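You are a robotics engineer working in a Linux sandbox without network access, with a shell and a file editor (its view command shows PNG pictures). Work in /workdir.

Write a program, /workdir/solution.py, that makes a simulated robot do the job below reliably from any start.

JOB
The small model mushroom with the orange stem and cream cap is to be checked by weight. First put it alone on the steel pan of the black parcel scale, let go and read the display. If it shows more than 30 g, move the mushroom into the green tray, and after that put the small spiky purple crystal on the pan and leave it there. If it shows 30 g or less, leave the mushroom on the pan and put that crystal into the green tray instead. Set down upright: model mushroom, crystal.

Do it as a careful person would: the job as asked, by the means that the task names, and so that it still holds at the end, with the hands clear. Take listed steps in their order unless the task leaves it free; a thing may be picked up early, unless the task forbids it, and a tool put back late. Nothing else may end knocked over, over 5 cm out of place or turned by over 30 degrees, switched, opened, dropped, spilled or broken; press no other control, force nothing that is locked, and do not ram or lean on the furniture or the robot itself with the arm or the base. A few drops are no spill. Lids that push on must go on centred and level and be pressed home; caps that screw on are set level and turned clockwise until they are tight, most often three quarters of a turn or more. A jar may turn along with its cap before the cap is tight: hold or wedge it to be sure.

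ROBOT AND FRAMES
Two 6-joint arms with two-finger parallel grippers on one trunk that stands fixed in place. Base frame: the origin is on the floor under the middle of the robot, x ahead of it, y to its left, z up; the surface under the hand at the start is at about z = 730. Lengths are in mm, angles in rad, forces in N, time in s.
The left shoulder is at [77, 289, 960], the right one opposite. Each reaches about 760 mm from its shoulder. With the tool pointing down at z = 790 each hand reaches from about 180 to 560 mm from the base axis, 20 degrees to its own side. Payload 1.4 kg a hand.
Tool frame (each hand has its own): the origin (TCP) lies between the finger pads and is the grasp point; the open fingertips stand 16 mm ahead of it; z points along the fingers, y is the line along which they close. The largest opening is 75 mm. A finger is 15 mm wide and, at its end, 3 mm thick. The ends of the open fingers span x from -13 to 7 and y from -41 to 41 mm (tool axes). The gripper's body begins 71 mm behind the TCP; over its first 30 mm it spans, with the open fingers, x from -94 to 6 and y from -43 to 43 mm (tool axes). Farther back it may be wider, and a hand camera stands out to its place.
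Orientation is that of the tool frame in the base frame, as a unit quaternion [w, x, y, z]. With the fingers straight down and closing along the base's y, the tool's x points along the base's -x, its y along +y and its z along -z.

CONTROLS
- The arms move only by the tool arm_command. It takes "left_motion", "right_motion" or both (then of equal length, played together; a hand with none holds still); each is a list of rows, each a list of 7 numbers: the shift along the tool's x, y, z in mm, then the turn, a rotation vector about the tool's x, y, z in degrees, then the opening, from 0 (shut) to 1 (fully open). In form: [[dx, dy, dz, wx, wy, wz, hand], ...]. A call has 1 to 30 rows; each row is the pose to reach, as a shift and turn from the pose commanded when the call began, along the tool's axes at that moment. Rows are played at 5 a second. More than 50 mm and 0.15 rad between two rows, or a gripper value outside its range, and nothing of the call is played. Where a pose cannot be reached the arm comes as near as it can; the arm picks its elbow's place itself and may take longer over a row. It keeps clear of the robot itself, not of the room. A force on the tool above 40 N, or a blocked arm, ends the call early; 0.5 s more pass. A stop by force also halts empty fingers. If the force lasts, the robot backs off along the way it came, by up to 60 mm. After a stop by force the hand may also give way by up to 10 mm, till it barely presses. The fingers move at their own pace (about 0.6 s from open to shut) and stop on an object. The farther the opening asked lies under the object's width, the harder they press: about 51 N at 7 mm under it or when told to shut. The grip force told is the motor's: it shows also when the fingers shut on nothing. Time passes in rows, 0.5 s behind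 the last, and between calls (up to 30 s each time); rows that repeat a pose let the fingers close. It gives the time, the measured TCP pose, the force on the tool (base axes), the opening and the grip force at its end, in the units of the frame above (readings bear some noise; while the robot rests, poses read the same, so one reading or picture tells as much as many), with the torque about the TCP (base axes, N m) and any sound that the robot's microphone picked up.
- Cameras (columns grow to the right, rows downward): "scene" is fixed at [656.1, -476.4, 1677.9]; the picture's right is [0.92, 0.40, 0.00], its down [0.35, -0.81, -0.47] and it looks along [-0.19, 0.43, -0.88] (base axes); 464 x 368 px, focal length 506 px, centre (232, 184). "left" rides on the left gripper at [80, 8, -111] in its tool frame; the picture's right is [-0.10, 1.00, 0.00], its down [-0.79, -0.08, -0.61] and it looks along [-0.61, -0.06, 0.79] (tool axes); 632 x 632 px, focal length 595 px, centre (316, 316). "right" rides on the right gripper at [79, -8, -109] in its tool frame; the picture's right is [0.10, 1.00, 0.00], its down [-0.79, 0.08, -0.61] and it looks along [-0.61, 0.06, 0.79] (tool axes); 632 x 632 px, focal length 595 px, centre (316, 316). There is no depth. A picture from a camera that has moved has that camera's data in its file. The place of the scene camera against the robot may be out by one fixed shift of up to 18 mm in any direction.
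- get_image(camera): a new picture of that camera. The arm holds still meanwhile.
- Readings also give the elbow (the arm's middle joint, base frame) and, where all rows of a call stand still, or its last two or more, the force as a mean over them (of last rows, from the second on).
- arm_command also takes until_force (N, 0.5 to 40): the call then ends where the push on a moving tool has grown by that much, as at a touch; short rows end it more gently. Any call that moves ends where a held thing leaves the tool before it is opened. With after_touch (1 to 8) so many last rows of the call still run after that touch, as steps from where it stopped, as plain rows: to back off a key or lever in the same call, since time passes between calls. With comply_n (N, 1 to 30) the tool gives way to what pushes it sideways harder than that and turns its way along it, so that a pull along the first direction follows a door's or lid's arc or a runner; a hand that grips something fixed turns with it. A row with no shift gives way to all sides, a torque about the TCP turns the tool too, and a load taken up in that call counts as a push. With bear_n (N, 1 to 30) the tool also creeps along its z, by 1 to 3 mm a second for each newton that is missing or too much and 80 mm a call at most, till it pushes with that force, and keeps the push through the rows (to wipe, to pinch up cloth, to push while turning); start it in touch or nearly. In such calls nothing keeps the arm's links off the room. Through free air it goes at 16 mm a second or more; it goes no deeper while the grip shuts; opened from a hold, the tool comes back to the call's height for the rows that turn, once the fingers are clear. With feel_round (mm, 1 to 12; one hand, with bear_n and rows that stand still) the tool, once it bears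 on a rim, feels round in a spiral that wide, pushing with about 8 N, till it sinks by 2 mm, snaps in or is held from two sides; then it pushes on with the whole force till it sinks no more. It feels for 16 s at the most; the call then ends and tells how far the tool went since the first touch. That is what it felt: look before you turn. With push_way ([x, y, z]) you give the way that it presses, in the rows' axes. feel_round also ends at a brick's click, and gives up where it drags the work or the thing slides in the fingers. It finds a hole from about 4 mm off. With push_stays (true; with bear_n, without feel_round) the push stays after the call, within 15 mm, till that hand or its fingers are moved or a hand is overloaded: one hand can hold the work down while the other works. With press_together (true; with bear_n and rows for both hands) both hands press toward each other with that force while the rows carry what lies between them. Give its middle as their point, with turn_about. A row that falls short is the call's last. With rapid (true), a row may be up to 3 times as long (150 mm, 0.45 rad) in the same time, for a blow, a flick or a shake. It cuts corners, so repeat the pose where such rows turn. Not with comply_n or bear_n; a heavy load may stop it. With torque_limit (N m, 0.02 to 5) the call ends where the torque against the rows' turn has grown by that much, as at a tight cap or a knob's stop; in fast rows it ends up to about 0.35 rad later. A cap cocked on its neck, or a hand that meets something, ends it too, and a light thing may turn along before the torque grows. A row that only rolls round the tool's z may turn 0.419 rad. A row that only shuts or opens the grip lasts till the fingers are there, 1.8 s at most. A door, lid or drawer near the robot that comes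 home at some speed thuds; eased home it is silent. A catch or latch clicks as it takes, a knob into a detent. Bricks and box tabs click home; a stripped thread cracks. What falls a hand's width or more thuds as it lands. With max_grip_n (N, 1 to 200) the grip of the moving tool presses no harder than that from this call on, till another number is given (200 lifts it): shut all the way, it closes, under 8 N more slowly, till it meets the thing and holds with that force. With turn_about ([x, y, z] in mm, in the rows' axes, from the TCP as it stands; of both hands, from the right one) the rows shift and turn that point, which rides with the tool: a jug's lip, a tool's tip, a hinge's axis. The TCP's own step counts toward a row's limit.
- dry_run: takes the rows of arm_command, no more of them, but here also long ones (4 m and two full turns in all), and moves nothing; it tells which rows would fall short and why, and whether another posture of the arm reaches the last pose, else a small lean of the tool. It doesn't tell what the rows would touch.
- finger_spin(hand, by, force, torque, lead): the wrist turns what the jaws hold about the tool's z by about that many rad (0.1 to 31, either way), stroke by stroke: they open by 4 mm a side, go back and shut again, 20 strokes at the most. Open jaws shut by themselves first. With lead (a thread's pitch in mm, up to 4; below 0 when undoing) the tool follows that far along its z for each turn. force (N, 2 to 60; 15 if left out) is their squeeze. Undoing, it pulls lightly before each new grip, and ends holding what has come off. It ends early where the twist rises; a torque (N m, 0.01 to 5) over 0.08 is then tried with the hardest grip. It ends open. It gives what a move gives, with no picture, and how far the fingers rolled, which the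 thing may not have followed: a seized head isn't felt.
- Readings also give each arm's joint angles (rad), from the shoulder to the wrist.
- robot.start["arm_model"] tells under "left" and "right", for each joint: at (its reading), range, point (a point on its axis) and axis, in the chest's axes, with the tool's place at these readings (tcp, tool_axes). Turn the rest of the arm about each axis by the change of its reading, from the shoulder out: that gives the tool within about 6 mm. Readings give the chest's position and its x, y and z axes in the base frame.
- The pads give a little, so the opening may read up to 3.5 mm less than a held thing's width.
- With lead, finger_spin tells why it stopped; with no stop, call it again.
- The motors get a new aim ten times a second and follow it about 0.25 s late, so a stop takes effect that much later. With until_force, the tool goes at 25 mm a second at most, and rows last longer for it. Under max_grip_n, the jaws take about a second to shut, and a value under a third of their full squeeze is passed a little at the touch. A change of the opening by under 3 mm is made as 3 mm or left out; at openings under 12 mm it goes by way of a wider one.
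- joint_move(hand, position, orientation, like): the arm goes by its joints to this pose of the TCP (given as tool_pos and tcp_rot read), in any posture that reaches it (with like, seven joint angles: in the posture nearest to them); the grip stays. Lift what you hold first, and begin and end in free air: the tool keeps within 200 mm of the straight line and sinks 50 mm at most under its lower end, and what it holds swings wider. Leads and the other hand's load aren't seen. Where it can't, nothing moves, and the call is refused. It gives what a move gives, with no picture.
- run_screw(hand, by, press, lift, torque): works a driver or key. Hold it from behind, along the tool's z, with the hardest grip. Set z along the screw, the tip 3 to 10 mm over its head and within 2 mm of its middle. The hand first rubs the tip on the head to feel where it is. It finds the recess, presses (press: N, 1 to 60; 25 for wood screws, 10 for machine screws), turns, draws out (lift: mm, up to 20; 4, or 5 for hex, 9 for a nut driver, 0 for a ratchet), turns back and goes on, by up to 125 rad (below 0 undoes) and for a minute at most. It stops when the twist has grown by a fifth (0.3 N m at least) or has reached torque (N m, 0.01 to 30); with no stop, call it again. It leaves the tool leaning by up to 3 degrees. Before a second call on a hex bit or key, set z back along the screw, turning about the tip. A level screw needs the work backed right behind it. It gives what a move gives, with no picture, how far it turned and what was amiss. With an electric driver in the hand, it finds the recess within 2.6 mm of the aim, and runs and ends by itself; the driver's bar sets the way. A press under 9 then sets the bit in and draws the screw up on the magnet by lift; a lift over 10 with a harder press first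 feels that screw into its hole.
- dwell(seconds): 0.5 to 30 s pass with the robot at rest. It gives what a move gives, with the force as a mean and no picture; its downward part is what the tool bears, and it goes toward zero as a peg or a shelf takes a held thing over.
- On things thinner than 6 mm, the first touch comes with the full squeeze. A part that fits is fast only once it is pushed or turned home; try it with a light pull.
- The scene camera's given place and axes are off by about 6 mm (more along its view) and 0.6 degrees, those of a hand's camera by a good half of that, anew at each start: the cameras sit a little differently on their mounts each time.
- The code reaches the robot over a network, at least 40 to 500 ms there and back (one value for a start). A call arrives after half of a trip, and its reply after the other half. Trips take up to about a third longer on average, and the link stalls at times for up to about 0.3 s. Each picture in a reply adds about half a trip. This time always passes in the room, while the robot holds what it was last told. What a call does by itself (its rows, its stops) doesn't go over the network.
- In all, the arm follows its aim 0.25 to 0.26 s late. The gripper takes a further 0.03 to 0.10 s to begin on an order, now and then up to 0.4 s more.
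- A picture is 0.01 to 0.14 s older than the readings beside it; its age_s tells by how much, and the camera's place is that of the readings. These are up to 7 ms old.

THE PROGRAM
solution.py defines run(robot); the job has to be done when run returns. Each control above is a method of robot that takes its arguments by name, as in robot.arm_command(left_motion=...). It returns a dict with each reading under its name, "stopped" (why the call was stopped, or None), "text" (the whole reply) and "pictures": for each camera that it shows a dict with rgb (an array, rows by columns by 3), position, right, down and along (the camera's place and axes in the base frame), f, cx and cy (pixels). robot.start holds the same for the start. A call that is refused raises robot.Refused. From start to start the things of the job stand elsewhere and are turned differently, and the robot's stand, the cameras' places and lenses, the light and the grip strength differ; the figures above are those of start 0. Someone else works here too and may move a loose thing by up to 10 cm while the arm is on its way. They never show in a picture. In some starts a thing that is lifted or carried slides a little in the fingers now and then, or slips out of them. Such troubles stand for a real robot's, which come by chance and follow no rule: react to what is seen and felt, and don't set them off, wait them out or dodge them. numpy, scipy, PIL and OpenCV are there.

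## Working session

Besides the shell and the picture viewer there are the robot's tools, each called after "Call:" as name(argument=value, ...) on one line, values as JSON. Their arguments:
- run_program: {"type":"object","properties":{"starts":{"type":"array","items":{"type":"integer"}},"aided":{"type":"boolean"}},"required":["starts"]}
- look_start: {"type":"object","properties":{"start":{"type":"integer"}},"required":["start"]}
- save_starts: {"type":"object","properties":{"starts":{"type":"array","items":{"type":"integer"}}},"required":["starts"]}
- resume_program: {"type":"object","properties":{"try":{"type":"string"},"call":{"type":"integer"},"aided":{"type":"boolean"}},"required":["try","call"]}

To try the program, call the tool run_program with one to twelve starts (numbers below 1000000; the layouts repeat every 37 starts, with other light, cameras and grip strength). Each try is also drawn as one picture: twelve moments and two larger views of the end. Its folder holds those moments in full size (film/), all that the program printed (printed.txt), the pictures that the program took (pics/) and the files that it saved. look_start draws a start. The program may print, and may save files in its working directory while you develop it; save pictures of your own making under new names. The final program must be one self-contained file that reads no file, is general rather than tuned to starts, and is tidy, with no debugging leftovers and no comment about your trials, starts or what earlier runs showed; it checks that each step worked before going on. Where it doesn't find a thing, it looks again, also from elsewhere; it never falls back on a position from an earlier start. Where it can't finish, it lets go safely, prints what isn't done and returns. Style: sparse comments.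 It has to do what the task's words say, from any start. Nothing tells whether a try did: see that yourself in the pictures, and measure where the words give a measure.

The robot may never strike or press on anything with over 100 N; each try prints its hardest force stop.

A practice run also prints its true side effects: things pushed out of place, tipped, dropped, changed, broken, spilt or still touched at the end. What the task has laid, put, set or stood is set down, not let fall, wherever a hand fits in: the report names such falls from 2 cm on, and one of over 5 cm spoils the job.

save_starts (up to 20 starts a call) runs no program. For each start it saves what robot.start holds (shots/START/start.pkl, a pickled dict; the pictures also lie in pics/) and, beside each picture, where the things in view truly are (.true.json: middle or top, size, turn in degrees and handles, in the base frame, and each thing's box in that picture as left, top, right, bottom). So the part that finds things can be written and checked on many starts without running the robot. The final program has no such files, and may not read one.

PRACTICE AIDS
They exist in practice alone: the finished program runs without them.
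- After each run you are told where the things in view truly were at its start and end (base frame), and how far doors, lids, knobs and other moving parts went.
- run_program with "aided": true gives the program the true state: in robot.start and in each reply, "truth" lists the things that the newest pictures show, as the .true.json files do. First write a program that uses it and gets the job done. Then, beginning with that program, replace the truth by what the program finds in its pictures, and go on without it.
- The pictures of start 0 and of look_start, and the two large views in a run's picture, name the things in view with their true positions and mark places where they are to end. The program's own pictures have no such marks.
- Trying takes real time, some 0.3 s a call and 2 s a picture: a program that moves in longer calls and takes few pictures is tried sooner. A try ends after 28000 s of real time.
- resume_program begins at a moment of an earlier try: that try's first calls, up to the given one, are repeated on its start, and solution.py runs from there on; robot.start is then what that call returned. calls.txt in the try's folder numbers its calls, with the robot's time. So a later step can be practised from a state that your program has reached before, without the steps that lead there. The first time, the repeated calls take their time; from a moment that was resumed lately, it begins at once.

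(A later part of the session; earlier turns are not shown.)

```bash
cd /workdir && ls && wc -l src/*.py && cat src/4_job.py
```

```text
dev
pics
runs
shots
solution.py
src
start0
view
  228 src/1_base.py
  454 src/2_view.py
  454 src/3_arm.py
  516 src/4_job.py
 1652 total
# ---------------------------------------------------------------- choosing grips

LEANS = np.radians(np.arange(-120, 151, 5))
Move = namedtuple("Move", "arm pick drop target")


def grips(arm, kind, pose, first, skew):
    """For each lean of the fingers against the thing's axis: the cost and state of the best grip."""
    opening = kind.opening if first else min(kind.opening, AJAR)
    if stands(pose):
        headings = arm.bearing(pose.foot) + np.radians(np.arange(-100, 101, 12.5))
        ways = [(heading, 0, skew, 0) for heading in headings]
    else:
        heading, slope = np.arctan2(pose.axis[1], pose.axis[0]), angle(pose.axis, UP)
        dodges = list(product((0, -0.2, 0.2), (0, 4, 8, 12)) if first else product([0], (0, 7)))
        ways = [(*way, *dodge) for way in ((heading, -slope), (wrap(heading + np.pi), slope)) for dodge in dodges]
    headings, offsets, banks, lifts = np.array(ways).T
    states = np.zeros((len(LEANS), len(ways), 6))
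    states[..., 3], states[..., 4], states[..., 5] = headings, banks, LEANS[:, None] + offsets
    states = moved(seated(kind, pose, states), np.outer(lifts, UP))
    usable = (states[..., 5] > -0.85) & (states[..., 5] < 1.06)
    tried, above = states[usable], stand_off(kind, states[usable])
    costs = np.full(usable.shape, np.inf)
    costs[usable] = (arm.cost(tried, kind, opening) + 0.5 * arm.cost(above, kind, opening)
                     + sum(2 * (span(tried, failed) < 70) for failed in arm.failed_grips))
    if first and stands(pose) and kind is MUSHROOM:
        costs[usable] += np.maximum(arm.blindness(tried, pose), arm.blindness(above, pose))
    costs += ((states[..., 5] - 0.45) / 0.6) ** 2 + ((banks - skew) / 0.12) ** 2 + (lifts / 7) ** 2
    return costs.min(axis=1), states[np.arange(len(LEANS)), costs.argmin(axis=1)]


def best_skew(arms, kind, pose):
    """How far to bank the hand. The round cap may be taken askew where the hand has no room straight over it."""
    def cost(skew):
        return min(grips(arm, kind, pose, True, skew)[0].min() for arm in arms) + 20 * abs(skew)

    if kind is not MUSHROOM or not stands(pose) or cost(0) < 8:
        return 0
    return min((0, -0.25, 0.25, -0.5, 0.5), key=cost)


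def cheapest_move(arms, kind, poses, end_costs):
    """Cost and first move of the cheapest series of moves from the first pose to one with a finite end cost."""
    skew = best_skew(arms, kind, poses[0])
    options = [[grips(arm, kind, pose, i == 0, skew) for arm in arms] for i, pose in enumerate(poses)]
    costs = np.array([[cost for cost, _ in row] for row in options])
    pairs = costs[:, None] + costs[None, :]
    reached, previous = dijkstra(pairs.min(axis=(2, 3)) + REGRIP_COST, indices=0, return_predecessors=True)
    step = np.argmin(reached + end_costs)
    total = reached[step] + end_costs[step]
    if not np.isfinite(total):
        return total, None
    while previous[step] != 0:
        step = previous[step]
    side, lean = np.unravel_index(pairs[0, step].argmin(), costs.shape[1:])
    return total, Move(arms[side], options[0][side][1][lean], options[step][side][1][lean], poses[step])


def nearest(points, target, count):
    return points[np.argsort(norm((points - target)[:, :2], axis=1))[:count]]


def plan(arms, room, kind, spots):
    """The next move toward one of the spots, by way of free places on the table where one grip won't do."""
    poses = [room.poses[kind]] + [Pose(point, UP) for point, _ in spots]
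    end_costs = [np.inf] + [cost for _, cost in spots]
    total, move = cheapest_move(arms, kind, poses, end_costs)
    if total > 2.5 * REGRIP_COST:
        points = room.free_points(kind)
        stops = [Pose(point, UP) for point in nearest(points, np.zeros(3), 30)]
        if not stands(poses[0]):
            middles = np.vstack([nearest(points, arm.chain.base + [300, 0, 0], 12)[::2] for arm in arms])
            stops += [Pose(middle, UP) for middle in middles]
            stops += [resting(kind, middle - kind.height / 2 * axis * [1, 1, 0], axis)
                      for middle in middles for axis in lying_axes(kind, 12)]
        total, move = cheapest_move(arms, kind, poses + stops, end_costs + [np.inf] * len(stops))
    if total > 90:
        raise Trouble(f"there is no safe way to move the {kind.name}")
    return move


# ---------------------------------------------------------------- the job

class Job:
    def __init__(self, robot):
        self.robot = robot
        self.room = Room()
        self.arms = [Arm(robot, side, self.room) for side in ("left", "right")]
        self.overviews = []
        self.fallen = set()
        self.alarmed = False
        self.to_do = ["weighing the mushroom", "putting the mushroom and the crystal where the weight says"]

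    def scene(self):
        return View(self.robot.get_image(camera="scene")["pictures"]["scene"])

    def park(self, but=None):
        for arm in self.arms:
            if arm is not but and span(arm.state, arm.home) > 60:
                arm.travel(arm.home)

    def go(self, arm, state):
        self.park(but=arm)
        arm.travel(state)

    def looks(self, arms, points, distance, elevation, each=4):
        """Pictures of the points from one place after another."""
        for arm in arms:
            for state in arm.viewpoints(points, distance, elevation)[:each]:
                try:
                    self.go(arm, state)
                except Trouble:
                    continue
                yield arm, arm.look()

    def nearest_first(self, point):
        return sorted(self.arms, key=lambda arm: norm(arm.chain.base - point) + 0.5 * norm(arm.point - point))

    # Finding things

    def survey(self):
        """Updates the places of the scale and the tray from the scene camera, with the arms out of its way."""
        room = self.room
        for aside in ([0, 0, 0], [-90, 50, 0], [-40, 110, 40], [-20, -100, 0]):
            if any(aside):
                for arm in self.arms:
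                    arm.follow([moved(arm.home, aside * np.sign(arm.home[:3]))], 36)
            view = self.scene()
            if room.scale is None or shifted(view, room.scale.to_room(SCALE_SHAPE), room.things(15)):
                room.scale = find_scale(view) or room.scale
            if room.tray is None or shifted(view, room.tray.to_room(TRAY_SHAPE), room.things(15), view.green):
                room.tray = find_tray(view) or room.tray
            if room.scale and room.tray:
                break
        return view

    def scout(self, arm):
        """Finds roughly, by hand camera, the scale or the tray that the scene camera does not show."""
        room, views = self.room, []
        for x, y, heading in (400, 220, 0), (400, 170, -0.6), (250, 170, -0.5), (250, 170, -0.1):
            arm.follow([np.array([x, y, OVERHEAD, heading, 0, 0.25])], 36)
            views.append(arm.look())
        near = np.array([550, 100, TABLE])
        dark = [(view, view.dark & view.table() & (view.margin() > 0), 1) for view in views]
        green = [(view, view.green, 1) for view in views]
        scale = room.scale or find_outline(dark, SCALE_SHAPE, near, np.prod(SCALE_SIZE))
        room.tray = room.tray or find_outline(green, TRAY_SHAPE, near, np.prod(TRAY_SIZE))
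        if scale is None or room.tray is None:
            raise Trouble("the scale and the tray were not both found")
        room.scale = room.scale or facing(views, scale)

    def candidates(self, view, kind):
        """Upright poses for what may be the thing in the scene picture."""
        room = self.room
        points = [view.on_plane(view.project(p), p[2] - TABLE + room.surface(p)) for p in spot(view, kind)]
        points = [p for p in points if min(norm((p - arm.chain.base)[:2]) for arm in self.arms) < 740]
        if room.ring is not None:
            points = [p for p in points if room.ring.beyond(p, (2 * RING_RADIUS - 60, RING_WIDTH)) > 0]
        return [Pose(room.under(p), UP) for p in points]

    def update(self, scene):
        """Updates the two things and the clutter from a scene picture; gives the things seen where they were."""
        poses, unmoved = self.room.poses, []
        for kind in (MUSHROOM, CRYSTAL):
            found = self.candidates(scene, kind)
            if found:
                last = poses.setdefault(kind, found[0])
                off, pose = min(((norm((pose.foot - last.foot)[:2]), pose) for pose in found), key=lambda item: item[0])
                if off < 18:
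                    unmoved.append(kind)
                elif off < 130:
                    poses[kind] = pose
        self.room.map_clutter([scene] + self.overviews)
        return unmoved

    def calibrate(self, arm, plays):
        """Finds how far the hand truly is from its readings, from the outlines of the scale and the tray."""
        for heading in (-0.25, 0.05, -0.5, 0.3, -0.1, 0.5, -0.35):
            if len(arm.tips) < 2:
                self.go(arm, np.array([290, 0.5 * arm.chain.base[1], OVERHEAD, heading, 0, 0.45]))
                arm.look()
        outlines = np.vstack([self.room.scale.to_room(SCALE_SHAPE), self.room.tray.to_room(TRAY_SHAPE[::3])])
        fits = 0
        for _ in self.looks([arm], outlines, 380, 0.85):
            fits += arm.align(plays)
            if fits == 2:
                break
        if fits == 0:
            raise Trouble(f"the {arm.side} camera did not find the scale")

    def look_round(self, arm, scene):
        """Takes pictures of the crowded side of the table, and finds the tall white ring in them."""
        views = [(scene, scene.white & morph(scene.table(), cv2.MORPH_DILATE, 10), 1)]
        near = np.array([self.room.scale.x, arm.chain.base[1], TABLE])
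        stations = [(290, -150, -0.45, 0.3), (285, -475, 0.4, 0.3),
                    (340, -130, -0.7, 0.45), (260, -330, 0, 0.3), (300, -520, 0.5, 0.5)]
        for x, y, heading, tilt in stations:
            arm.travel(np.array([x, y, OVERHEAD + 10, heading, 0, tilt]))
            view = arm.look()
            self.overviews.append(view)
            views.append((view, view.white & (view.margin() > -120), 0.5))
            if len(self.overviews) > 1:
                self.room.ring = find_outline(views, RING_SHAPE, near, 600)
                if self.room.ring is not None:
                    return

    def prepare(self):
        left, right = self.arms
        for arm in self.arms:
            arm.follow([np.r_[arm.state[:2], OVERHEAD, arm.state[3], 0, 0.35], arm.home], 36)
            arm.look()
        scene = self.survey()
        plays = (0 if self.room.scale else 25, 3 if self.room.tray else 25)
        if not (self.room.scale and self.room.tray):
            self.scout(left)
        self.calibrate(left, plays)
        self.calibrate(right, plays)
        self.look_round(right, scene)
        self.update(scene)
        self.room.unknown_below = TABLE

    def measure(self, view, kind, expected, within):
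        """Pose of the thing resting near the expected one, by its size and by the surface under it."""
        found = []
        slack = 0.08 if stands(expected) else 0.25
        for pose in sightings(view, kind, expected, within, slack, [UP, *lying_axes(kind, 12)]):
            axis = settled_axis(kind, pose)
            sight = unit(pose.foot - view.position)
            distance = norm(pose.foot - view.position)
            depth_spread, height_spread = 0.02 * distance + distance ** 2 / (900 * kind.radius), 3 + 0.015 * distance
            spread = np.hypot(sight[2] * depth_spread, height_spread)
            floating = (pose.foot - resting(kind, self.room.under(pose.foot), axis).foot)[2]
            point = grip_point(kind, pose) - sight * floating * sight[2] * (depth_spread / spread) ** 2
            if abs(floating) < 3.5 * spread:
                found.append((norm(point - grip_point(kind, expected)), Pose(point - kind.grip * axis, axis)))
        off, pose = min(found, key=lambda item: item[0], default=(np.inf, None))
        if off > within:
            return None
        self.room.poses[kind] = pose
        return pose

    def locate(self, kind, closely=False):
        """Finds the thing with the scene camera and, if in doubt, round its last place with the hand cameras."""
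        self.park()
        scene = self.survey()
        last = self.room.poses.get(kind, Pose(self.room.scale.to_room([50, -220, TABLE]), UP))
        if kind in self.update(scene) and not closely:
            return
        blobs = [pose.foot for pose in self.candidates(scene, kind)]
        for outline in scene.footprints(getattr(scene, kind.colour), PAN + 10):
            if 300 < cv2.contourArea(outline) < 1300 and np.ptp(outline, axis=0).max() < 58:
                blobs.append(np.r_[outline.mean(axis=0), TABLE])
        around = last.foot + 110 * level(np.arange(6) * np.pi / 3)
        for point in [*nearest(np.reshape(blobs, (-1, 3)), last.foot, 2), last.foot, *around]:
            guess = self.room.poses[kind] = Pose(self.room.under(point), UP)
            for _, view in self.looks(self.nearest_first(point)[:1], kind.envelope(guess, 20), 330, 0.72, each=2):
                if self.measure(view, kind, guess, 150) is not None:
                    self.room.map_clutter([scene] + self.overviews)
                    return
        self.room.poses[kind] = last
        raise Trouble(f"the {kind.name} was not found")

    # Handling things

    def aim_at(self, arm, kind, state, within):
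        """The gripping state, moved to where the hand camera sees the thing now."""
        before, view = self.room.poses[kind], arm.look()
        if self.room.surface(before.foot) != TABLE and norm((state - arm.state)[:3]) > 30:
            arm.align()
        pose = self.measure(view, kind, before, 130)
        if pose is None or norm(grip_point(kind, pose) - grip_point(kind, before)) > within:
            raise Trouble(f"the {kind.name} is not where it was")
        if angle(pose.axis, before.axis) > 0.4:
            raise Turned
        twist = 0 if stands(pose) else swing(before.axis, pose.axis)[2]
        return state + seated(kind, pose, state + [0, 0, 0, twist, 0, 0]) - seated(kind, before, state)

    def check_other(self, arm, handled):
        """Makes sure, once for each move, that the other thing has not been moved while the arm was on its way."""
        kind = CRYSTAL if handled is MUSHROOM else MUSHROOM
        pose = self.room.poses.get(kind)
        if pose is None or self.alarmed:
            return
        view = self.scene()
        top = view.purple if kind is CRYSTAL else (view.light > -0.4) & ~view.green
        if np.sum(top & view.covered([kind.envelope(pose, -8)])) < 5 and not arm.hides(view, grip_point(kind, pose)):
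            self.alarmed = True
            raise Trouble(f"the {kind.name} is not where it was")

    def see_load(self, arm):
        """The pose of what lies between the fingers, in the tool's frame; seen end-on it can't be told."""
        kind, held, _ = arm.load
        if angle(arm.eye - grip_point(kind, held), held.axis) < 0.55:
            return None
        view = arm.look()
        turned = [frames(arm.state) @ turn([0, pitch, 0]) @ held.axis for pitch in (-0.7, -0.35, 0.35, 0.7)]
        seen = (arm.to_tool(pose) for pose in sightings(view, kind, arm.to_room(held), 40, 0.2, turned))
        return next((pose for pose in seen if norm(grip_point(kind, pose)) < 45), None)

    def check_hold(self, arm):
        kind = arm.load.kind
        if arm.width < kind.widths[0]:
            raise Trouble(f"the {kind.name} is not in the fingers")
        seen = self.see_load(arm)
        if seen is not None:
            arm.load = arm.load._replace(pose=Pose(seen.foot, arm.load.bias @ seen.axis))

    def viewing_tilt(self, arm, kind, state):
        """The tilt to look with before a grip. A lying thing is best seen from above."""
        if stands(self.room.poses[kind]):
            return state[5]
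        tilts = np.linspace(state[5], 0, 6)
        costs = arm.cost(stand_off(kind, np.array([np.r_[state[:5], tilt] for tilt in tilts])), kind)
        return tilts[np.argmin(costs + (tilts / 0.25) ** 2)]

    def pick(self, arm, kind, state):
        tilt = self.viewing_tilt(arm, kind, state)
        self.go(arm, stand_off(kind, np.r_[state[:5], tilt]))
        arm.opening = kind.opening
        for _ in range(3):
            state = self.aim_at(arm, kind, state, 35)
            above = stand_off(kind, np.r_[state[:5], tilt])
            if norm((above - arm.state)[:3]) < 5 and abs(arm.width - kind.opening) < 4:
                break
            arm.follow([above], 14)
            arm.settle(above, 3)
        if abs(tilt - state[5]) > 0.01:
            arm.follow([stand_off(kind, state)], 20)
            arm.settle(stand_off(kind, state), 3)
        pose = self.room.poses[kind]
        in_plain_view = stands(pose) and self.room.surface(pose.foot) != TRAY_FLOOR
        arm.follow([moved(state, 6 * UP)], 14)
        for _ in range(4):
            if in_plain_view:
                state = self.aim_at(arm, kind, state, 15)
            if norm((state - arm.state)[:3]) < 3:
                break
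            arm.settle(state, 2)
        if norm((state - arm.state)[:3]) > 7:
            raise Trouble(f"the fingers did not get round the {kind.name}")
        self.check_other(arm, kind)
        pose = self.room.poses[kind]
        arm.load = Load(kind, arm.to_tool(pose), np.eye(3))
        seen = self.see_load(arm) if in_plain_view else None
        if seen is not None:
            # The thing is known to stand level on the surface, which shows the hand's remaining error.
            arm.load = arm.load._replace(bias=turn(swing(seen.axis, arm.load.pose.axis)))
            arm.correct_height(self.room.surface(pose.foot) - pose.foot[2])
        arm.grip(0)
        if not kind.widths[0] < arm.width < kind.widths[1]:
            arm.load = None
            arm.grip(kind.opening)
            raise Trouble(f"the fingers did not close on the {kind.name}")
        lifted = moved(arm.state, self.room.hover(pose.foot))
        arm.follow([lifted], 12)
        arm.settle(lifted, 11)
        self.check_hold(arm)
        x, _, z = grip_point(kind, arm.load.pose)
        if kind is MUSHROOM and stands(pose) and (x > 7 or z > 13):
            raise Trouble(f"the {kind.name} slid to the edge of the pads")

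    def setting_state(self, arm, state, target):
        """A state near this one that puts the load, as it now sits in the fingers, into the target pose."""
        held = arm.load.pose
        correction = swing(frames(state) @ held.axis, target.axis)
        options = list(product((0, -0.2, 0.2, -0.4, 0.4) if stands(target) else (0,), (1, 0.8, 0.6, 0.3, 0)))
        rots = [turn(twist * UP) @ turn(share * correction) @ frames(state) for twist, share in options]
        states = np.array([state_of(target.foot - rot @ held.foot, rot) for rot in rots])
        flaws = [(twist / 0.2) ** 2 + ((1 - share) * norm(correction) / 0.04) ** 2 for twist, share in options]
        return states[np.argmin(arm.cost(states) + flaws)]

    def place(self, arm, state, target, watch=False):
        room, kind = self.room, arm.load.kind
        rise = room.hover(target.foot)
        # The wrist gives way outward at the touch, so the aim lies a little short.
        target = target._replace(foot=target.foot - 5 * level(arm.bearing(target.foot)))
        state = self.setting_state(arm, state, target)
        arm.travel(moved(state, rise))
        for _ in range(3):
            self.check_hold(arm)
            if room.surface(target.foot) == TRAY_FLOOR:
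                arm.align()
            state = self.setting_state(arm, state, target)
            if span(arm.state, moved(state, rise)) < 7:
                break
            arm.settle(moved(state, rise), 3)
        if watch:
            view, load = self.scene(), [kind.envelope(Pose(target.foot + rise, UP), 18)] + room.things(15)
            if (shifted(view, room.tray.to_room(TRAY_SHAPE), load, view.green)
                    or shifted(view, room.scale.to_room(SCALE_SHAPE), load)):
                raise Trouble("the tray or the scale is not where it was")
        arm.follow([moved(state, 11 * UP)], 8)
        self.check_hold(arm)
        arm.touch_down(state[:3] - 22 * UP)
        room.poses[kind] = Pose(arm.to_room(arm.load.pose).foot, target.axis)
        self.release(arm, kind)

    def release(self, arm, kind):
        arm.load = None
        arm.grip(min(arm.width + 9, OPEN))
        between_walls = self.room.surface(arm.state[:3]) == TRAY_FLOOR
        arm.grip(min(kind.opening - 9 * between_walls, AJAR))
        self.withdraw(arm, kind)
        arm.opening = OPEN

    def withdraw(self, arm, kind):
        over_rim = moved(arm.state, UP * max(TRAY_RIM + 20 - arm.state[2], 0))
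        arm.follow([over_rim, stand_off(kind, arm.state)], 14)

    def back_off(self, arm, kind, move, origin):
        """After trouble: puts back what is still held and takes the hand up."""
        clear = CARRY + kind.height
        if arm.load is None:
            arm.failed_grips.append(move.pick)
            clear = move.pick[2] + kind.rise - 15
        elif arm.still_holds():
            self.place(arm, move.pick, resting(kind, self.room.under(origin.foot), origin.axis))
            return
        else:
            self.fallen.add(kind)
            self.room.poses[kind] = Pose(self.room.under(arm.state[:3]), UP)
        arm.load = None
        if arm.state[2] < clear:
            self.withdraw(arm, kind)
        arm.grip(OPEN)

    def move(self, kind, goal):
        self.room.ground(kind)
        move = plan(self.arms, self.room, kind, self.room.spots(goal))
        try:
            self.pick(move.arm, kind, move.pick)
            self.place(move.arm, move.drop, move.target, watch=True)
        except Trouble as trouble:
            self.back_off(move.arm, kind, move, self.room.poses[kind])
            if isinstance(trouble, Turned):
                return
            raise
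        self.fallen.discard(kind)
        self.alarmed = False
        if self.measure(move.arm.look(), kind, self.room.poses[kind], 60) is None:
            raise Trouble(f"the {kind.name} is not where it was set down")

    def bring(self, kind, goal):
        """Moves the thing until it is seen to stand at the goal."""
        in_doubt = False
        for _ in range(8):
            try:
                self.locate(kind, closely=in_doubt)
                for _ in range(4):
                    if self.room.stands_on(kind, goal) and kind not in self.fallen:
                        return
                    self.move(kind, goal)
            except Trouble as trouble:
                print(f"Trying again: {trouble}.")
                self.let_go()
            in_doubt = True
        raise Trouble(f"the {kind.name} could not be brought to the {goal}")

    def let_go(self):
        """Sets down whatever a hand still holds, right where it is."""
        for arm in self.arms:
            if arm.load is not None:
                with suppress(Trouble):
                    if arm.still_holds():
                        arm.touch_down(np.r_[arm.state[:2], TABLE])
                self.release(arm, arm.load.kind)

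    def read_display(self):
        """The grams shown, once two views agree on them."""
        scale = self.room.scale
        window = scale.to_room(slab((44, 84), 8, PAN) + [DISPLAY_MIDDLE, 0, 0])
        readings = []
        for arm, view in self.looks(self.arms, window, 270, 1.08):
            arm.align()
            face = display_face(view, scale)
            grams = None if face is None else read_face(face)
            if grams is not None:
                if any(abs(grams - other) <= 1 and (grams > LIMIT_G) == (other > LIMIT_G) for other in readings):
                    return grams
                readings.append(grams)
        return None

    def weigh(self):
        for _ in range(3):
            self.bring(MUSHROOM, "pan")
            grams = self.read_display()
            self.locate(MUSHROOM)
            alone = CRYSTAL not in self.room.poses or self.room.surface(self.room.poses[CRYSTAL].foot) != PAN
            if grams and alone and self.room.stands_on(MUSHROOM, "pan"):
                return grams
        raise Trouble("no weight was read with the mushroom alone on the pan")

    def work(self):
        self.prepare()
        grams = self.weigh()
        print(f"The display shows {grams} g.")
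        goals = [(MUSHROOM, "tray"), (CRYSTAL, "pan")] if grams > LIMIT_G else [(MUSHROOM, "pan"), (CRYSTAL, "tray")]
        self.to_do = [f"standing the {kind.name} on the {goal}" for kind, goal in goals] + ["the last check"]
        for kind, goal in goals:
            self.bring(kind, goal)
            self.to_do.pop(0)
        for kind, goal in goals:
            self.bring(kind, goal)
        self.park()


def run(robot):
    job = Job(robot)
    try:
        job.work()
        print("Done.")
    except Exception as trouble:
        for step in (job.let_go, job.park):
            with suppress(Exception):
                step()
        print(f"Stopped: {trouble}. Not done: {'; '.join(job.to_do)}.")
```

```bash
cd /workdir && cat src/3_arm.py
```

```text
# ---------------------------------------------------------------- the room

class Room:
    """Where things stand, and what it costs to come near them."""

    CELL = 4
    GRID = np.moveaxis(np.mgrid[150:1000:CELL, -700:500:CELL, TABLE + 20:TABLE + 21], 0, -1)[:, :, 0]

    def __init__(self):
        self.scale = self.tray = self.ring = None
        self.poses = {}
        self.layers = []
        self.inland = None
        self.unknown_below = TABLE + 210

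    def things(self, spare):
        return [kind.envelope(pose, spare) for kind, pose in self.poses.items()]

    def map_clutter(self, views):
        """Maps the other things on the table; each cell is judged by the first view that shows it."""
        taken = np.zeros(self.GRID.shape[:2], bool)
        known = [self.scale.to_room(SCALE_SHAPE), self.tray.to_room(TRAY_SHAPE), *self.things(6)]
        for view in reversed(views):
            bulk = view.blank()
            cv2.fillPoly(bulk, contours(view.grey, (70 * view.f / (view.position[2] - TABLE)) ** 2), 1)
            hidden = morph(view.covered(known) | (bulk > 0) | ~view.table(), cv2.MORPH_DILATE, 3)
            pixels = view.project(self.GRID)
            shown = sample(~hidden, pixels) > 0.5
            taken[shown] = sample(morph(~view.wood & ~hidden, cv2.MORPH_OPEN, 1), pixels)[shown] > 0.5
        taken = morph(taken, cv2.MORPH_OPEN, 1)
        bulky = morph(morph(taken, cv2.MORPH_CLOSE, 2), cv2.MORPH_OPEN, 7)
        self.layers = [(self.CELL * ndimage.distance_transform_edt(~cells), TABLE + height)
                       for cells, height in ((taken, 42), (bulky, 90)) if cells.any()]
        self.inland = morph(sample(views[0].table(), views[0].project(self.GRID)) > 0.5, cv2.MORPH_ERODE, 15)

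    def free_points(self, kind):
        """Points of the table where the thing may be left for a moment."""
        points = self.GRID[::8, ::8][self.inland[::8, ::8]] * [1, 1, 0] + TABLE * UP
        points = points[self.risk((points + 45 * UP)[:, None], 38, kind) < 0.3]
        return points[(self.scale.beyond(points, SCALE_SIZE) > 50) & (self.tray.beyond(points, TRAY_SIZE) > 50)]

    def surface(self, point):
        if self.scale.beyond(point, SCALE_SIZE) < 0:
            return PAN
        return TRAY_FLOOR if self.tray.beyond(point, TRAY_SIZE) < 0 else TABLE

    def under(self, point):
        return np.r_[point[:2], self.surface(point)]

    def ground(self, kind):
        """Takes a small error out of the thing's height."""
        foot, axis = self.poses[kind]
        pose = resting(kind, self.under(foot), axis)
        if norm(pose.foot - foot) < 9:
            self.poses[kind] = pose

    def hover(self, point):
        """How far a thing is held over this point after lifting it and before setting it down."""
        return UP * (38 if self.surface(point) == TRAY_FLOOR else 26)

    def stands_on(self, kind, goal):
        pose = self.poses[kind]
        if goal == "pan":
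            return stands(pose) and self.scale.beyond(pose.foot - PAN_MIDDLE * level(self.scale.yaw), PAN_SIZE) < -22
        return stands(pose) and self.tray.beyond(pose.foot, TRAY_SIZE) < -8

    def spots(self, goal):
        """Points to set a thing down on, each with a cost."""
        if goal == "pan":
            return [(self.scale.to_room([PAN_MIDDLE + x, y, PAN]), np.hypot(x, y) / 50)
                    for x, y in product((-25, 0, 25), repeat=2)]
        return [(self.tray.to_room([x, 0, TRAY_FLOOR]), (x / 25) ** 2) for x in (-40, -30, -15, 0, 15, 30, 40)]

    def risk(self, centres, radii, skip=None):
        """Cost of a body of spheres being here; skip is the thing being handled."""
        def block(aside, top, *limits):
            return crowding(clearance(aside, z - top) - radii, *limits)

        z = centres[..., 2]
        risk = crowding(z - self.unknown_below - radii, (7, 4), (2, 1.2))
        risk += block(self.scale.beyond(centres, SCALE_SIZE), PAN, (9, 4), (2, 1.2))
        risk += block(norm((centres - self.scale.to_room(TARE_BUTTON))[..., :2], axis=-1) - 14, PAN + 12, (14, 6))
        risk += block(abs(self.tray.beyond(centres, TRAY_SIZE) + 2) - 2, TRAY_RIM, (12, 6), (2, 1.2))
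        cells = np.moveaxis((centres - self.GRID[0, 0])[..., :2] / self.CELL, -1, 0)
        for distances, top in self.layers:
            risk += block(ndimage.map_coordinates(distances, cells, order=1, mode="nearest"), top, (18, 9))
        for kind, pose in self.poses.items():
            if kind is not skip:
                middle = pose.foot + pose.axis * kind.height / 2
                aside = norm((centres - middle)[..., :2], axis=-1) - kind.radius * (1 if stands(pose) else 1.5)
                risk += block(aside, middle[2] + kind.height / 2, (24, 6))
        return risk + crowding(self.ring_gaps(centres) - radii, (35, 12), (17, 4))

    def ring_gaps(self, points):
        """Distances of the points from the tall ring and its base."""
        if self.ring is None:
            return np.full(points.shape[:-1], np.inf)
        along, across, z = np.moveaxis(self.ring.to_own(points), -1, 0)
        radial = np.hypot(along, np.maximum(z - RING_MIDDLE, -65)) - RING_RADIUS
        return clearance(abs(across) - RING_WIDTH / 2 - 3, radial)


# ---------------------------------------------------------------- the arms

class Chain:
    """Closed-form kinematics; joints: yaw, shoulder, elbow, pitch, swing, roll."""

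    USED = [0, 1, 3, 4, 5, 6]

    def __init__(self, model, chest):
        points = np.array(model["point"])[self.USED] + chest
        axes = np.array(model["axis"])[self.USED]
        tcp = np.array(model["tcp"]) + chest
        rot = Rotation.from_matrix(np.array(model["tool_axes"]).T).as_matrix()
        wrist = points[4] - axes[4] * ((points[4] - points[3]) @ axes[4])
        self.base = np.r_[points[0, :2], points[1, 2]]
        self.offset = norm(points[1] - self.base)
        self.lengths = norm(np.diff([*points[1:4], wrist], axis=0), axis=1)
        self.tool = (tcp - wrist) @ rot
        q = self.solve(tcp, rot)
        side = level(q[0] + np.pi / 2)
        sign = np.sign(np.sum(axes * [UP, -side, side, side, np.cross(wrist - points[3], side), rot[:, 2]], axis=1))
        travel = (np.array(model["range"]) - np.array(model["at"])[:, None])[self.USED]
        self.low, self.high = np.sort(q[:, None] + sign[:, None] * travel).T

    def solve(self, point, rot):
        """Joint angles for tool poses; the elbow's is negative where a pose is out of reach."""
        upper, fore, neck = self.lengths
        wrist = point - rot @ self.tool - self.base
        yaw = np.arctan2(wrist[..., 1], wrist[..., 0])
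        out, along = level(yaw), rot[..., 2]
        sideways = np.arcsin(np.clip(np.sum(along * level(yaw + np.pi / 2), -1), -1, 1))
        dip = np.arctan2(np.sum(along * out, -1), -along[..., 2]) - np.pi / 2
        r = np.sum(wrist * out, -1) - self.offset - neck * np.cos(dip)
        h = wrist[..., 2] - neck * np.sin(dip)
        c = (r ** 2 + h ** 2 - upper ** 2 - fore ** 2) / (2 * upper * fore)
        elbow = np.arccos(np.clip(c, -1, 1)) - np.arccosh(np.maximum(c, 1))
        shoulder = np.arctan2(h, r) + np.arctan2(fore * np.sin(elbow), upper + fore * np.cos(elbow))
        back = np.sin(dip)[..., None] * out - np.cos(dip)[..., None] * UP
        roll = np.arctan2(-np.sum(rot[..., 1] * back, -1), np.sum(rot[..., 0] * back, -1))
        return np.stack([yaw, shoulder, elbow, shoulder - elbow - dip, sideways, roll], -1)

    def links(self, q):
        """Places of the elbow and the two wrist joints."""
        slopes = np.cumsum(q[..., 1:4] * [1, -1, -1], -1)[..., None]
        out = level(q[..., :1])
        steps = (np.cos(slopes) * out + np.sin(slopes) * UP) * self.lengths[:, None]
        return self.base + self.offset * out + np.cumsum(steps, -2)

    def pose(self, q):
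        turns = [q[0], np.pi / 2 - q[1] + q[2] + q[3], -q[4]]
        rot = Rotation.from_euler("ZYX", turns).as_matrix() @ turn(q[5] * UP)
        return self.links(q)[2] + rot @ self.tool, rot


class Arm:
    """One arm with its gripper and camera. States are in the room's frame, readings in the robot's."""

    # Errors of the readings: an offset of each joint and a shift of the whole arm.
    FIRST_DOUBT = np.diag([0.025, 0.025, 0.025, 0.06, 0.04, 0.05, 20, 14, 8]) ** 2
    FRESH_DOUBT = np.diag([0.002, 0.003, 0.003, 0.006, 0.005, 0.005, 2, 2, 2]) ** 2
    TIPS = np.array([[5.5, -39.3, 15.4], [5.5, 39.3, 15.4]])
    FRICTION_LAG = np.array([3, 11, 8, 5, 6, 5]) / 1000
    # The hand as spheres in the tool's frame: x, y, z, radius.
    BODY = [[x, y, -86, 23] for x in (-12, -44, -76) for y in (-32, 0, 32)] + [[-44, 0, -125, 44], [-50, 0, -186, 66]]
    BRACKET = [[50, 0, -125, 15], [20, 0, -130, 15]]
    FINGER = np.array([[2.5, 2, 13, 3], [-10, 2, 13, 3], [-4, 2, 5, 7], [-5, 3, -8, 9], [-8, 5, -29, 14],
                       [-5, 14, -56, 14], [-30, 9, -58, 18], [-58, 14, -65, 14], [-84, 14, -65, 15]])

    def __init__(self, robot, side, room):
        self.robot, self.side, self.room = robot, side, room
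        self.chain = Chain(robot.start["arm_model"][side], np.array(robot.start["chest position"]))
        self.errors, self.doubt = np.zeros(9), self.FIRST_DOUBT
        self.opening = OPEN
        self.load = None
        self.failed_grips = []
        self.lags = np.array([self.FRICTION_LAG] * 2)
        self.take_readings(robot.start)
        self.reset_aim()
        self.view = View(robot.start["pictures"][side])
        self.eye, self.eye_rot = (self.view.position - self.point) @ self.rot, self.rot.T @ self.view.rot
        self.tips, self.tips_seen = {}, []
        self.note_tips()
        outward_heading = np.sign(self.chain.base[1]) * 0.75
        self.home = np.r_[(self.chain.base + 290 * level(outward_heading))[:2], OVERHEAD, outward_heading, 0, 0.35]

    def take_readings(self, reply):
        self.point = np.array(reply[f"{self.side}_tool_pos"], float)
        self.rot = Rotation.from_quat(np.roll(reply[f"{self.side}_tcp_rot"], -1)).as_matrix()
        self.width = reply[f"{self.side}_grip_width"]

    def reset_aim(self):
        self.aim = (self.point, self.rot)
        self.way = np.zeros(6)

    def true_pose(self, errors):
        point, rot = self.chain.pose(self.chain.solve(self.point, self.rot) + errors[:6])
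        return point + errors[6:], rot

    @property
    def state(self):
        return state_of(*self.true_pose(self.errors))

    def to_tool(self, pose):
        point, rot = self.true_pose(self.errors)
        return Pose((pose.foot - point) @ rot, pose.axis @ rot)

    def to_room(self, pose):
        point, rot = self.true_pose(self.errors)
        return Pose(point + rot @ pose.foot, rot @ pose.axis)

    def joints(self, states):
        return self.chain.solve(states[..., :3] - self.errors[6:], frames(states)) - self.errors[:6]

    def bearing(self, point):
        return np.arctan2(*(point - self.chain.base)[1::-1])

    # Moving

    def command(self, aims, **options):
        for first in range(0, len(aims), 30):
            point, rot = self.aim
            batch = aims[first:first + 30]
            rows = [np.r_[(p - point) @ rot, np.degrees(rotation_vector(rot.T @ r)), self.opening / OPEN].tolist()
                    for p, r in batch]
            try:
                reply = self.robot.arm_command(**{f"{self.side}_motion": rows}, **options)
            except self.robot.Refused as refusal:
                raise Trouble(f"a move of the {self.side} arm was refused: {refusal}") from None
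            self.aim = batch[-1]
            self.take_readings(reply)
            if reply["stopped"]:
                self.reset_aim()
                raise Trouble(f"the {self.side} arm stopped: {reply['stopped']}")
            if "out of reach" in reply["text"] or norm(self.aim[0] - self.point) > 45:
                self.halt(reply)
                raise Trouble(f"the {self.side} arm fell short")

    def halt(self, reply):
        """Makes the measured pose the commanded one, which a row that falls short leaves unknown."""
        position, orientation, like = (np.ravel(reply[f"{self.side}_{name}"]).tolist()
                                       for name in ("tool_pos", "tcp_rot", "joint angles"))
        self.reset_aim()
        with suppress(self.robot.Refused):
            reply = self.robot.joint_move(hand=self.side, position=position, orientation=orientation, like=like)
            self.take_readings(reply)

    def follow(self, waypoints, pace):
        """Moves through the states at pace mm a row, leading each joint by the lag that friction gives it."""
        path = [self.state]
        for goal in waypoints:
            path += list(np.linspace(path[-1], goal, int(span(path[-1], goal) / pace) + 2)[1:])
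        start, *targets = self.joints(np.array(path))
        reached, aimed, aims = start, self.chain.solve(*self.aim), [self.aim]
        lead = aimed - start
        for target in targets:
            step = target - reached
            moving = abs(step) > 0.0012
            way = np.where(moving, np.sign(step), self.way)
            lead = np.where(way == self.way, lead, 0.85 * way * np.where(way > 0, *self.lags))
            lead += (0.85 * way * self.FRICTION_LAG - lead) * min(1, 2 * abs(step).max())
            (p0, r0), (p1, r1) = aims[-1], self.chain.pose(target + lead)
            parts = int(max(norm(p1 - p0) / 46, norm(rotation_vector(r0.T @ r1)) / 0.14)) + 1
            aims += [self.chain.pose(q) for q in np.linspace(aimed, target + lead, parts + 1)[1:]]
            reached, aimed, self.way = np.where(moving, target, reached), target + lead, way
        self.command(aims[1:])
        end = self.joints(self.state)
        lag = np.clip(self.way * (aimed - end), 0, 2.5 * self.FRICTION_LAG)
        for lags, way in zip(self.lags, (1, -1)):
            np.copyto(lags, lag, where=(self.way == way) & (way * (end - start) > 0.002))

    def settle(self, goal, tolerance):
        for _ in range(4):
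            bears_on_something = self.point[2] - self.aim[0][2] > 11 and goal[2] < self.state[2]
            if span(self.state, goal) < tolerance or bears_on_something:
                break
            self.follow([goal], 12)

    def nudge(self, shift):
        self.command([(self.aim[0] + shift, self.aim[1])])

    def grip(self, opening):
        self.opening = opening
        try:
            self.command([self.aim] * 3, max_grip_n=GRIP_N)
        except Trouble:
            # A thing that settles between the fingers can end the call early.
            self.command([self.aim] * 3, max_grip_n=GRIP_N)

    def still_holds(self):
        self.grip(0)
        return self.width > self.load.kind.widths[0]

    def touch_down(self, lowest):
        """Lowers the hand toward the lowest point until it stops following, then takes the pressure off."""
        # A pressed wrist gives way outward, so each step draws in a little.
        step = -3 * UP - level(self.bearing(lowest))
        stalled = 0.0
        while stalled < 6.5:
            point = self.state[:3]
            if point[2] < lowest[2]:
                raise Trouble("nothing was felt under the load")
            self.nudge(step + np.clip(0.5 * (lowest - point), -2, 2) * [1, 1, 0])
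            sunk = point[2] - self.state[2]
            stalled = stalled + 3 - max(sunk, 0) if sunk < 2 else 0.0
        self.nudge(stalled * UP)

    # Planning

    def spheres(self, states, links, opening):
        """Centres and radii of spheres that stand for the camera, the hand, its load, the wrist and the forearm."""
        finger = self.FINGER + [0, opening / 2, 0, 0]
        camera = self.eye - 10 * self.eye_rot[:, 2]
        spheres = [[*camera, 27], self.BRACKET, self.BODY, finger, finger * [1, -1, 1, 1]]
        if self.load is not None:
            spheres.append(np.insert(self.load.kind.envelope(self.load.pose, -7), 3, 7, axis=1))
        spheres = np.vstack(spheres)
        hand = states[..., None, :3] + spheres[:, :3] @ np.swapaxes(frames(states), -1, -2)
        elbow, bend, wrist = np.moveaxis(links + self.errors[6:], -2, 0)
        ahead = np.cross(wrist - bend, np.cross(UP, bend - elbow))
        motor = wrist + 58 * ahead / norm(ahead, axis=-1, keepdims=True)
        forearm = np.stack([*np.linspace(elbow, bend, 5), motor], -2)
        return np.concatenate([hand, forearm], -2), np.r_[spheres[:, 3], [48] * 5, 38]

    def hides(self, view, point):
        centres, radii = self.spheres(self.state, self.chain.links(self.joints(self.state)), self.width)
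        return np.any(norm(np.cross(centres - point, unit(view.position - point)), axis=1) < radii + 5)

    def blindness(self, states, pose):
        """Cost of the ring or the thing's own top hiding its foot from the camera."""
        sights = states[..., :3] + frames(states) @ self.eye - pose.foot
        gaps = self.room.ring_gaps(pose.foot + np.linspace(0.1 * sights, 0.9 * sights, 10, axis=-2))
        return crowding(gaps, (15, 4)) + excess(sights @ pose.axis / norm(sights, axis=-1), 0.86, 0.015)

    def cost(self, states, skip=None, opening=None):
        """How near these states come to the joints' limits, the robot itself and the things in the room."""
        q = self.joints(states)
        links = self.chain.links(q)
        centres, radii = self.spheres(states, links, opening or self.width)
        risk = self.room.risk(centres, radii, skip if self.load is None else self.load.kind)
        upper_arm = np.linspace(self.chain.base, links[..., 0, :], 6, axis=-2) + self.errors[6:]
        risk += crowding(norm(upper_arm - centres[..., :1, :], axis=-1), (100, 7))
        x, _, z = np.moveaxis(centres - self.errors[6:], -1, 0)
        risk += crowding(clearance(x - TRUNK_FRONT, z - TRUNK_TOP) - radii, (22, 3))
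        risk += crowding(np.minimum(q - self.chain.low, self.chain.high - q), (0.2, 0.04))
        return risk + crowding(q[..., 2:3], (0.8, 0.3), (0.3, 0.05)) + 0.2 * np.sum(q[..., 4:] ** 2, axis=-1)

    def route(self, goal):
        """Two states on the way to the goal that keep the path clear and a load low."""
        start, rng = self.state, np.random.default_rng(0)

        def judge(vias):
            corners = np.concatenate([[[start]] * len(vias), vias, [[goal]] * len(vias)], axis=1)
            states = np.linspace(corners[:, :-1], corners[:, 1:], 16, axis=2)
            costs = self.cost(states)
            height = 0
            if self.load is not None:
                height = excess(states[..., 2] + frames(states)[..., 2, :] @ self.load.pose.foot, CARRY, 20)
            lengths = span(corners[:, :-1], corners[:, 1:])
            return np.sum((1 + 2.5 * costs + height).mean(axis=2) * lengths, axis=1), costs

        straight = np.linspace(start, goal, 4)[1:3]
        vias = [straight] + [moved([start, goal], rise * UP) for rise in (30, 70, 140)]
        vias = np.array(vias + [moved([start, goal], np.outer(OVERHEAD - np.array([start[2], goal[2]]), UP))])
        for spread in (90, 70, 50, 30, 20, 10):
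            scatter = spread * np.array([1, 1, 0.5, 0.005, 0, 0.001]) * rng.normal(size=(50, 2, 6))
            vias = np.concatenate([vias, vias[rng.integers(len(vias), size=50)] + scatter])
            vias = vias[np.argsort(judge(vias)[0])[:5]]
        costs = judge(vias[:1])[1].ravel()
        if costs.max() > max(costs[0], costs[-1]) + 12:
            raise Trouble(f"the {self.side} arm has no clear way")
        return [*vias[0], goal]

    def travel(self, goal):
        if span(self.state, goal) > 10:
            self.follow(self.route(goal), 36 if self.load is None else 20)

    def viewpoints(self, points, distance, elevation):
        """States from which the camera sees the points; the best come first and differ from each other."""
        middle = points.mean(axis=0)
        headings, tilts = np.arange(-1.2, 1.3, 0.3), np.arange(-0.3, 0.7, 0.15)
        stretches, rows = (0.85, 1, 1.2, 1.5, 1.9), (-0.38, -0.27, -0.1, 0.08)
        heading, tilt, stretch, row = np.array(list(product(headings, tilts, stretches, rows))).T
        states = np.zeros((len(tilt), 6))
        states[:, 3], states[:, 5] = self.bearing(middle) + heading, tilt
        rot = frames(states)
        sight = np.einsum("nij,nj->ni", rot @ self.eye_rot, np.c_[0 * row, np.sin(row), np.cos(row)])
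        eyes = middle - distance * stretch[:, None] * sight
        states[:, :3] = eyes - rot @ self.eye
        local = (points - eyes[:, None]) @ rot @ self.eye_rot
        pixels = self.view.f * local[..., :2] / np.maximum(local[..., 2:], 5) + self.view.centre
        hidden = np.clip((35 - unhidden(pixels)) / 60, 0, 1).mean(axis=1)
        costs = self.cost(states)
        flaws = 14 * hidden + 3 * abs(stretch - 1) + ((np.arcsin(-sight[:, 2]) - elevation) / 0.2) ** 2
        chosen = []
        for i in np.argsort(3 * costs + flaws):
            if len(chosen) < 4 and costs[i] < 3 and all(span(states[i], other) > 90 for other in chosen):
                chosen.append(states[i])
        return chosen

    # Seeing

    def note_tips(self):
        """Keeps the pixel of each open fingertip once two pictures agree on it."""
        for i, expected in enumerate(self.view.project(self.TIPS @ self.rot.T + self.point)):
            pixel = finger_tip(self.view, expected) if i not in self.tips and self.width > OPEN - 1.5 else None
            if pixel is not None:
                if any(norm(pixel - other) < 2.5 for other in self.tips_seen):
                    self.tips[i] = pixel
                self.tips_seen.append(pixel)

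    def true_eye(self):
        """Where the camera sits on the hand, judged by the fingertips."""
        if len(self.tips) < 2:
            return self.eye
        rays = self.view.ray([self.tips[0], self.tips[1]]) @ self.view.rot @ self.eye_rot.T
        depths = np.linalg.lstsq((rays * [[1], [-1]]).T, self.TIPS[0] - self.TIPS[1], rcond=None)[0]
        eye = (self.TIPS - rays * depths[:, None]).mean(axis=0)
        return eye if norm(eye - self.eye) < 13 else self.eye

    def look(self):
        self.view = View(self.robot.get_image(camera=self.side)["pictures"][self.side], self.view.reference)
        self.rot = self.view.rot @ self.eye_rot.T
        self.point = self.view.position - self.rot @ self.eye
        self.note_tips()
        return self.placed_view()

    def placed_view(self):
        eye, (point, rot) = self.true_eye(), self.true_pose(self.errors)
        self.view.position, self.view.rot = point + rot @ eye, rot @ self.eye_rot
        return self.view

    def sensitivity(self):
        """The tool's shift and turn for each of the errors."""
        point, rot = self.true_pose(self.errors)
        poses = [self.true_pose(self.errors + step) for step in 1e-4 * np.eye(9)]
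        return 1e4 * np.array([np.r_[p - point, rotation_vector(r @ rot.T)] for p, r in poses]).T

    def align(self, plays=(0, 0)):
        """Improves the errors from the scale and the tray in the last picture; tells whether they showed."""
        room, root = self.room, np.linalg.cholesky(self.doubt + self.FRESH_DOUBT)
        fit = register(self.view, self.state[:3], self.sensitivity() @ root, (room.scale, room.tray), plays)
        if fit is not None:
            self.errors, self.doubt = self.errors + root @ fit[0], root @ fit[1] @ root.T
            room.scale, room.tray = fit[2]
            self.placed_view()
        return fit is not None

    def correct_height(self, rise):
        slope, doubt = self.sensitivity()[2], self.doubt + self.FRESH_DOUBT
        gain = doubt @ slope / (slope @ doubt @ slope + 3)
        self.errors, self.doubt = self.errors + gain * rise, doubt - np.outer(gain, slope @ doubt)
```

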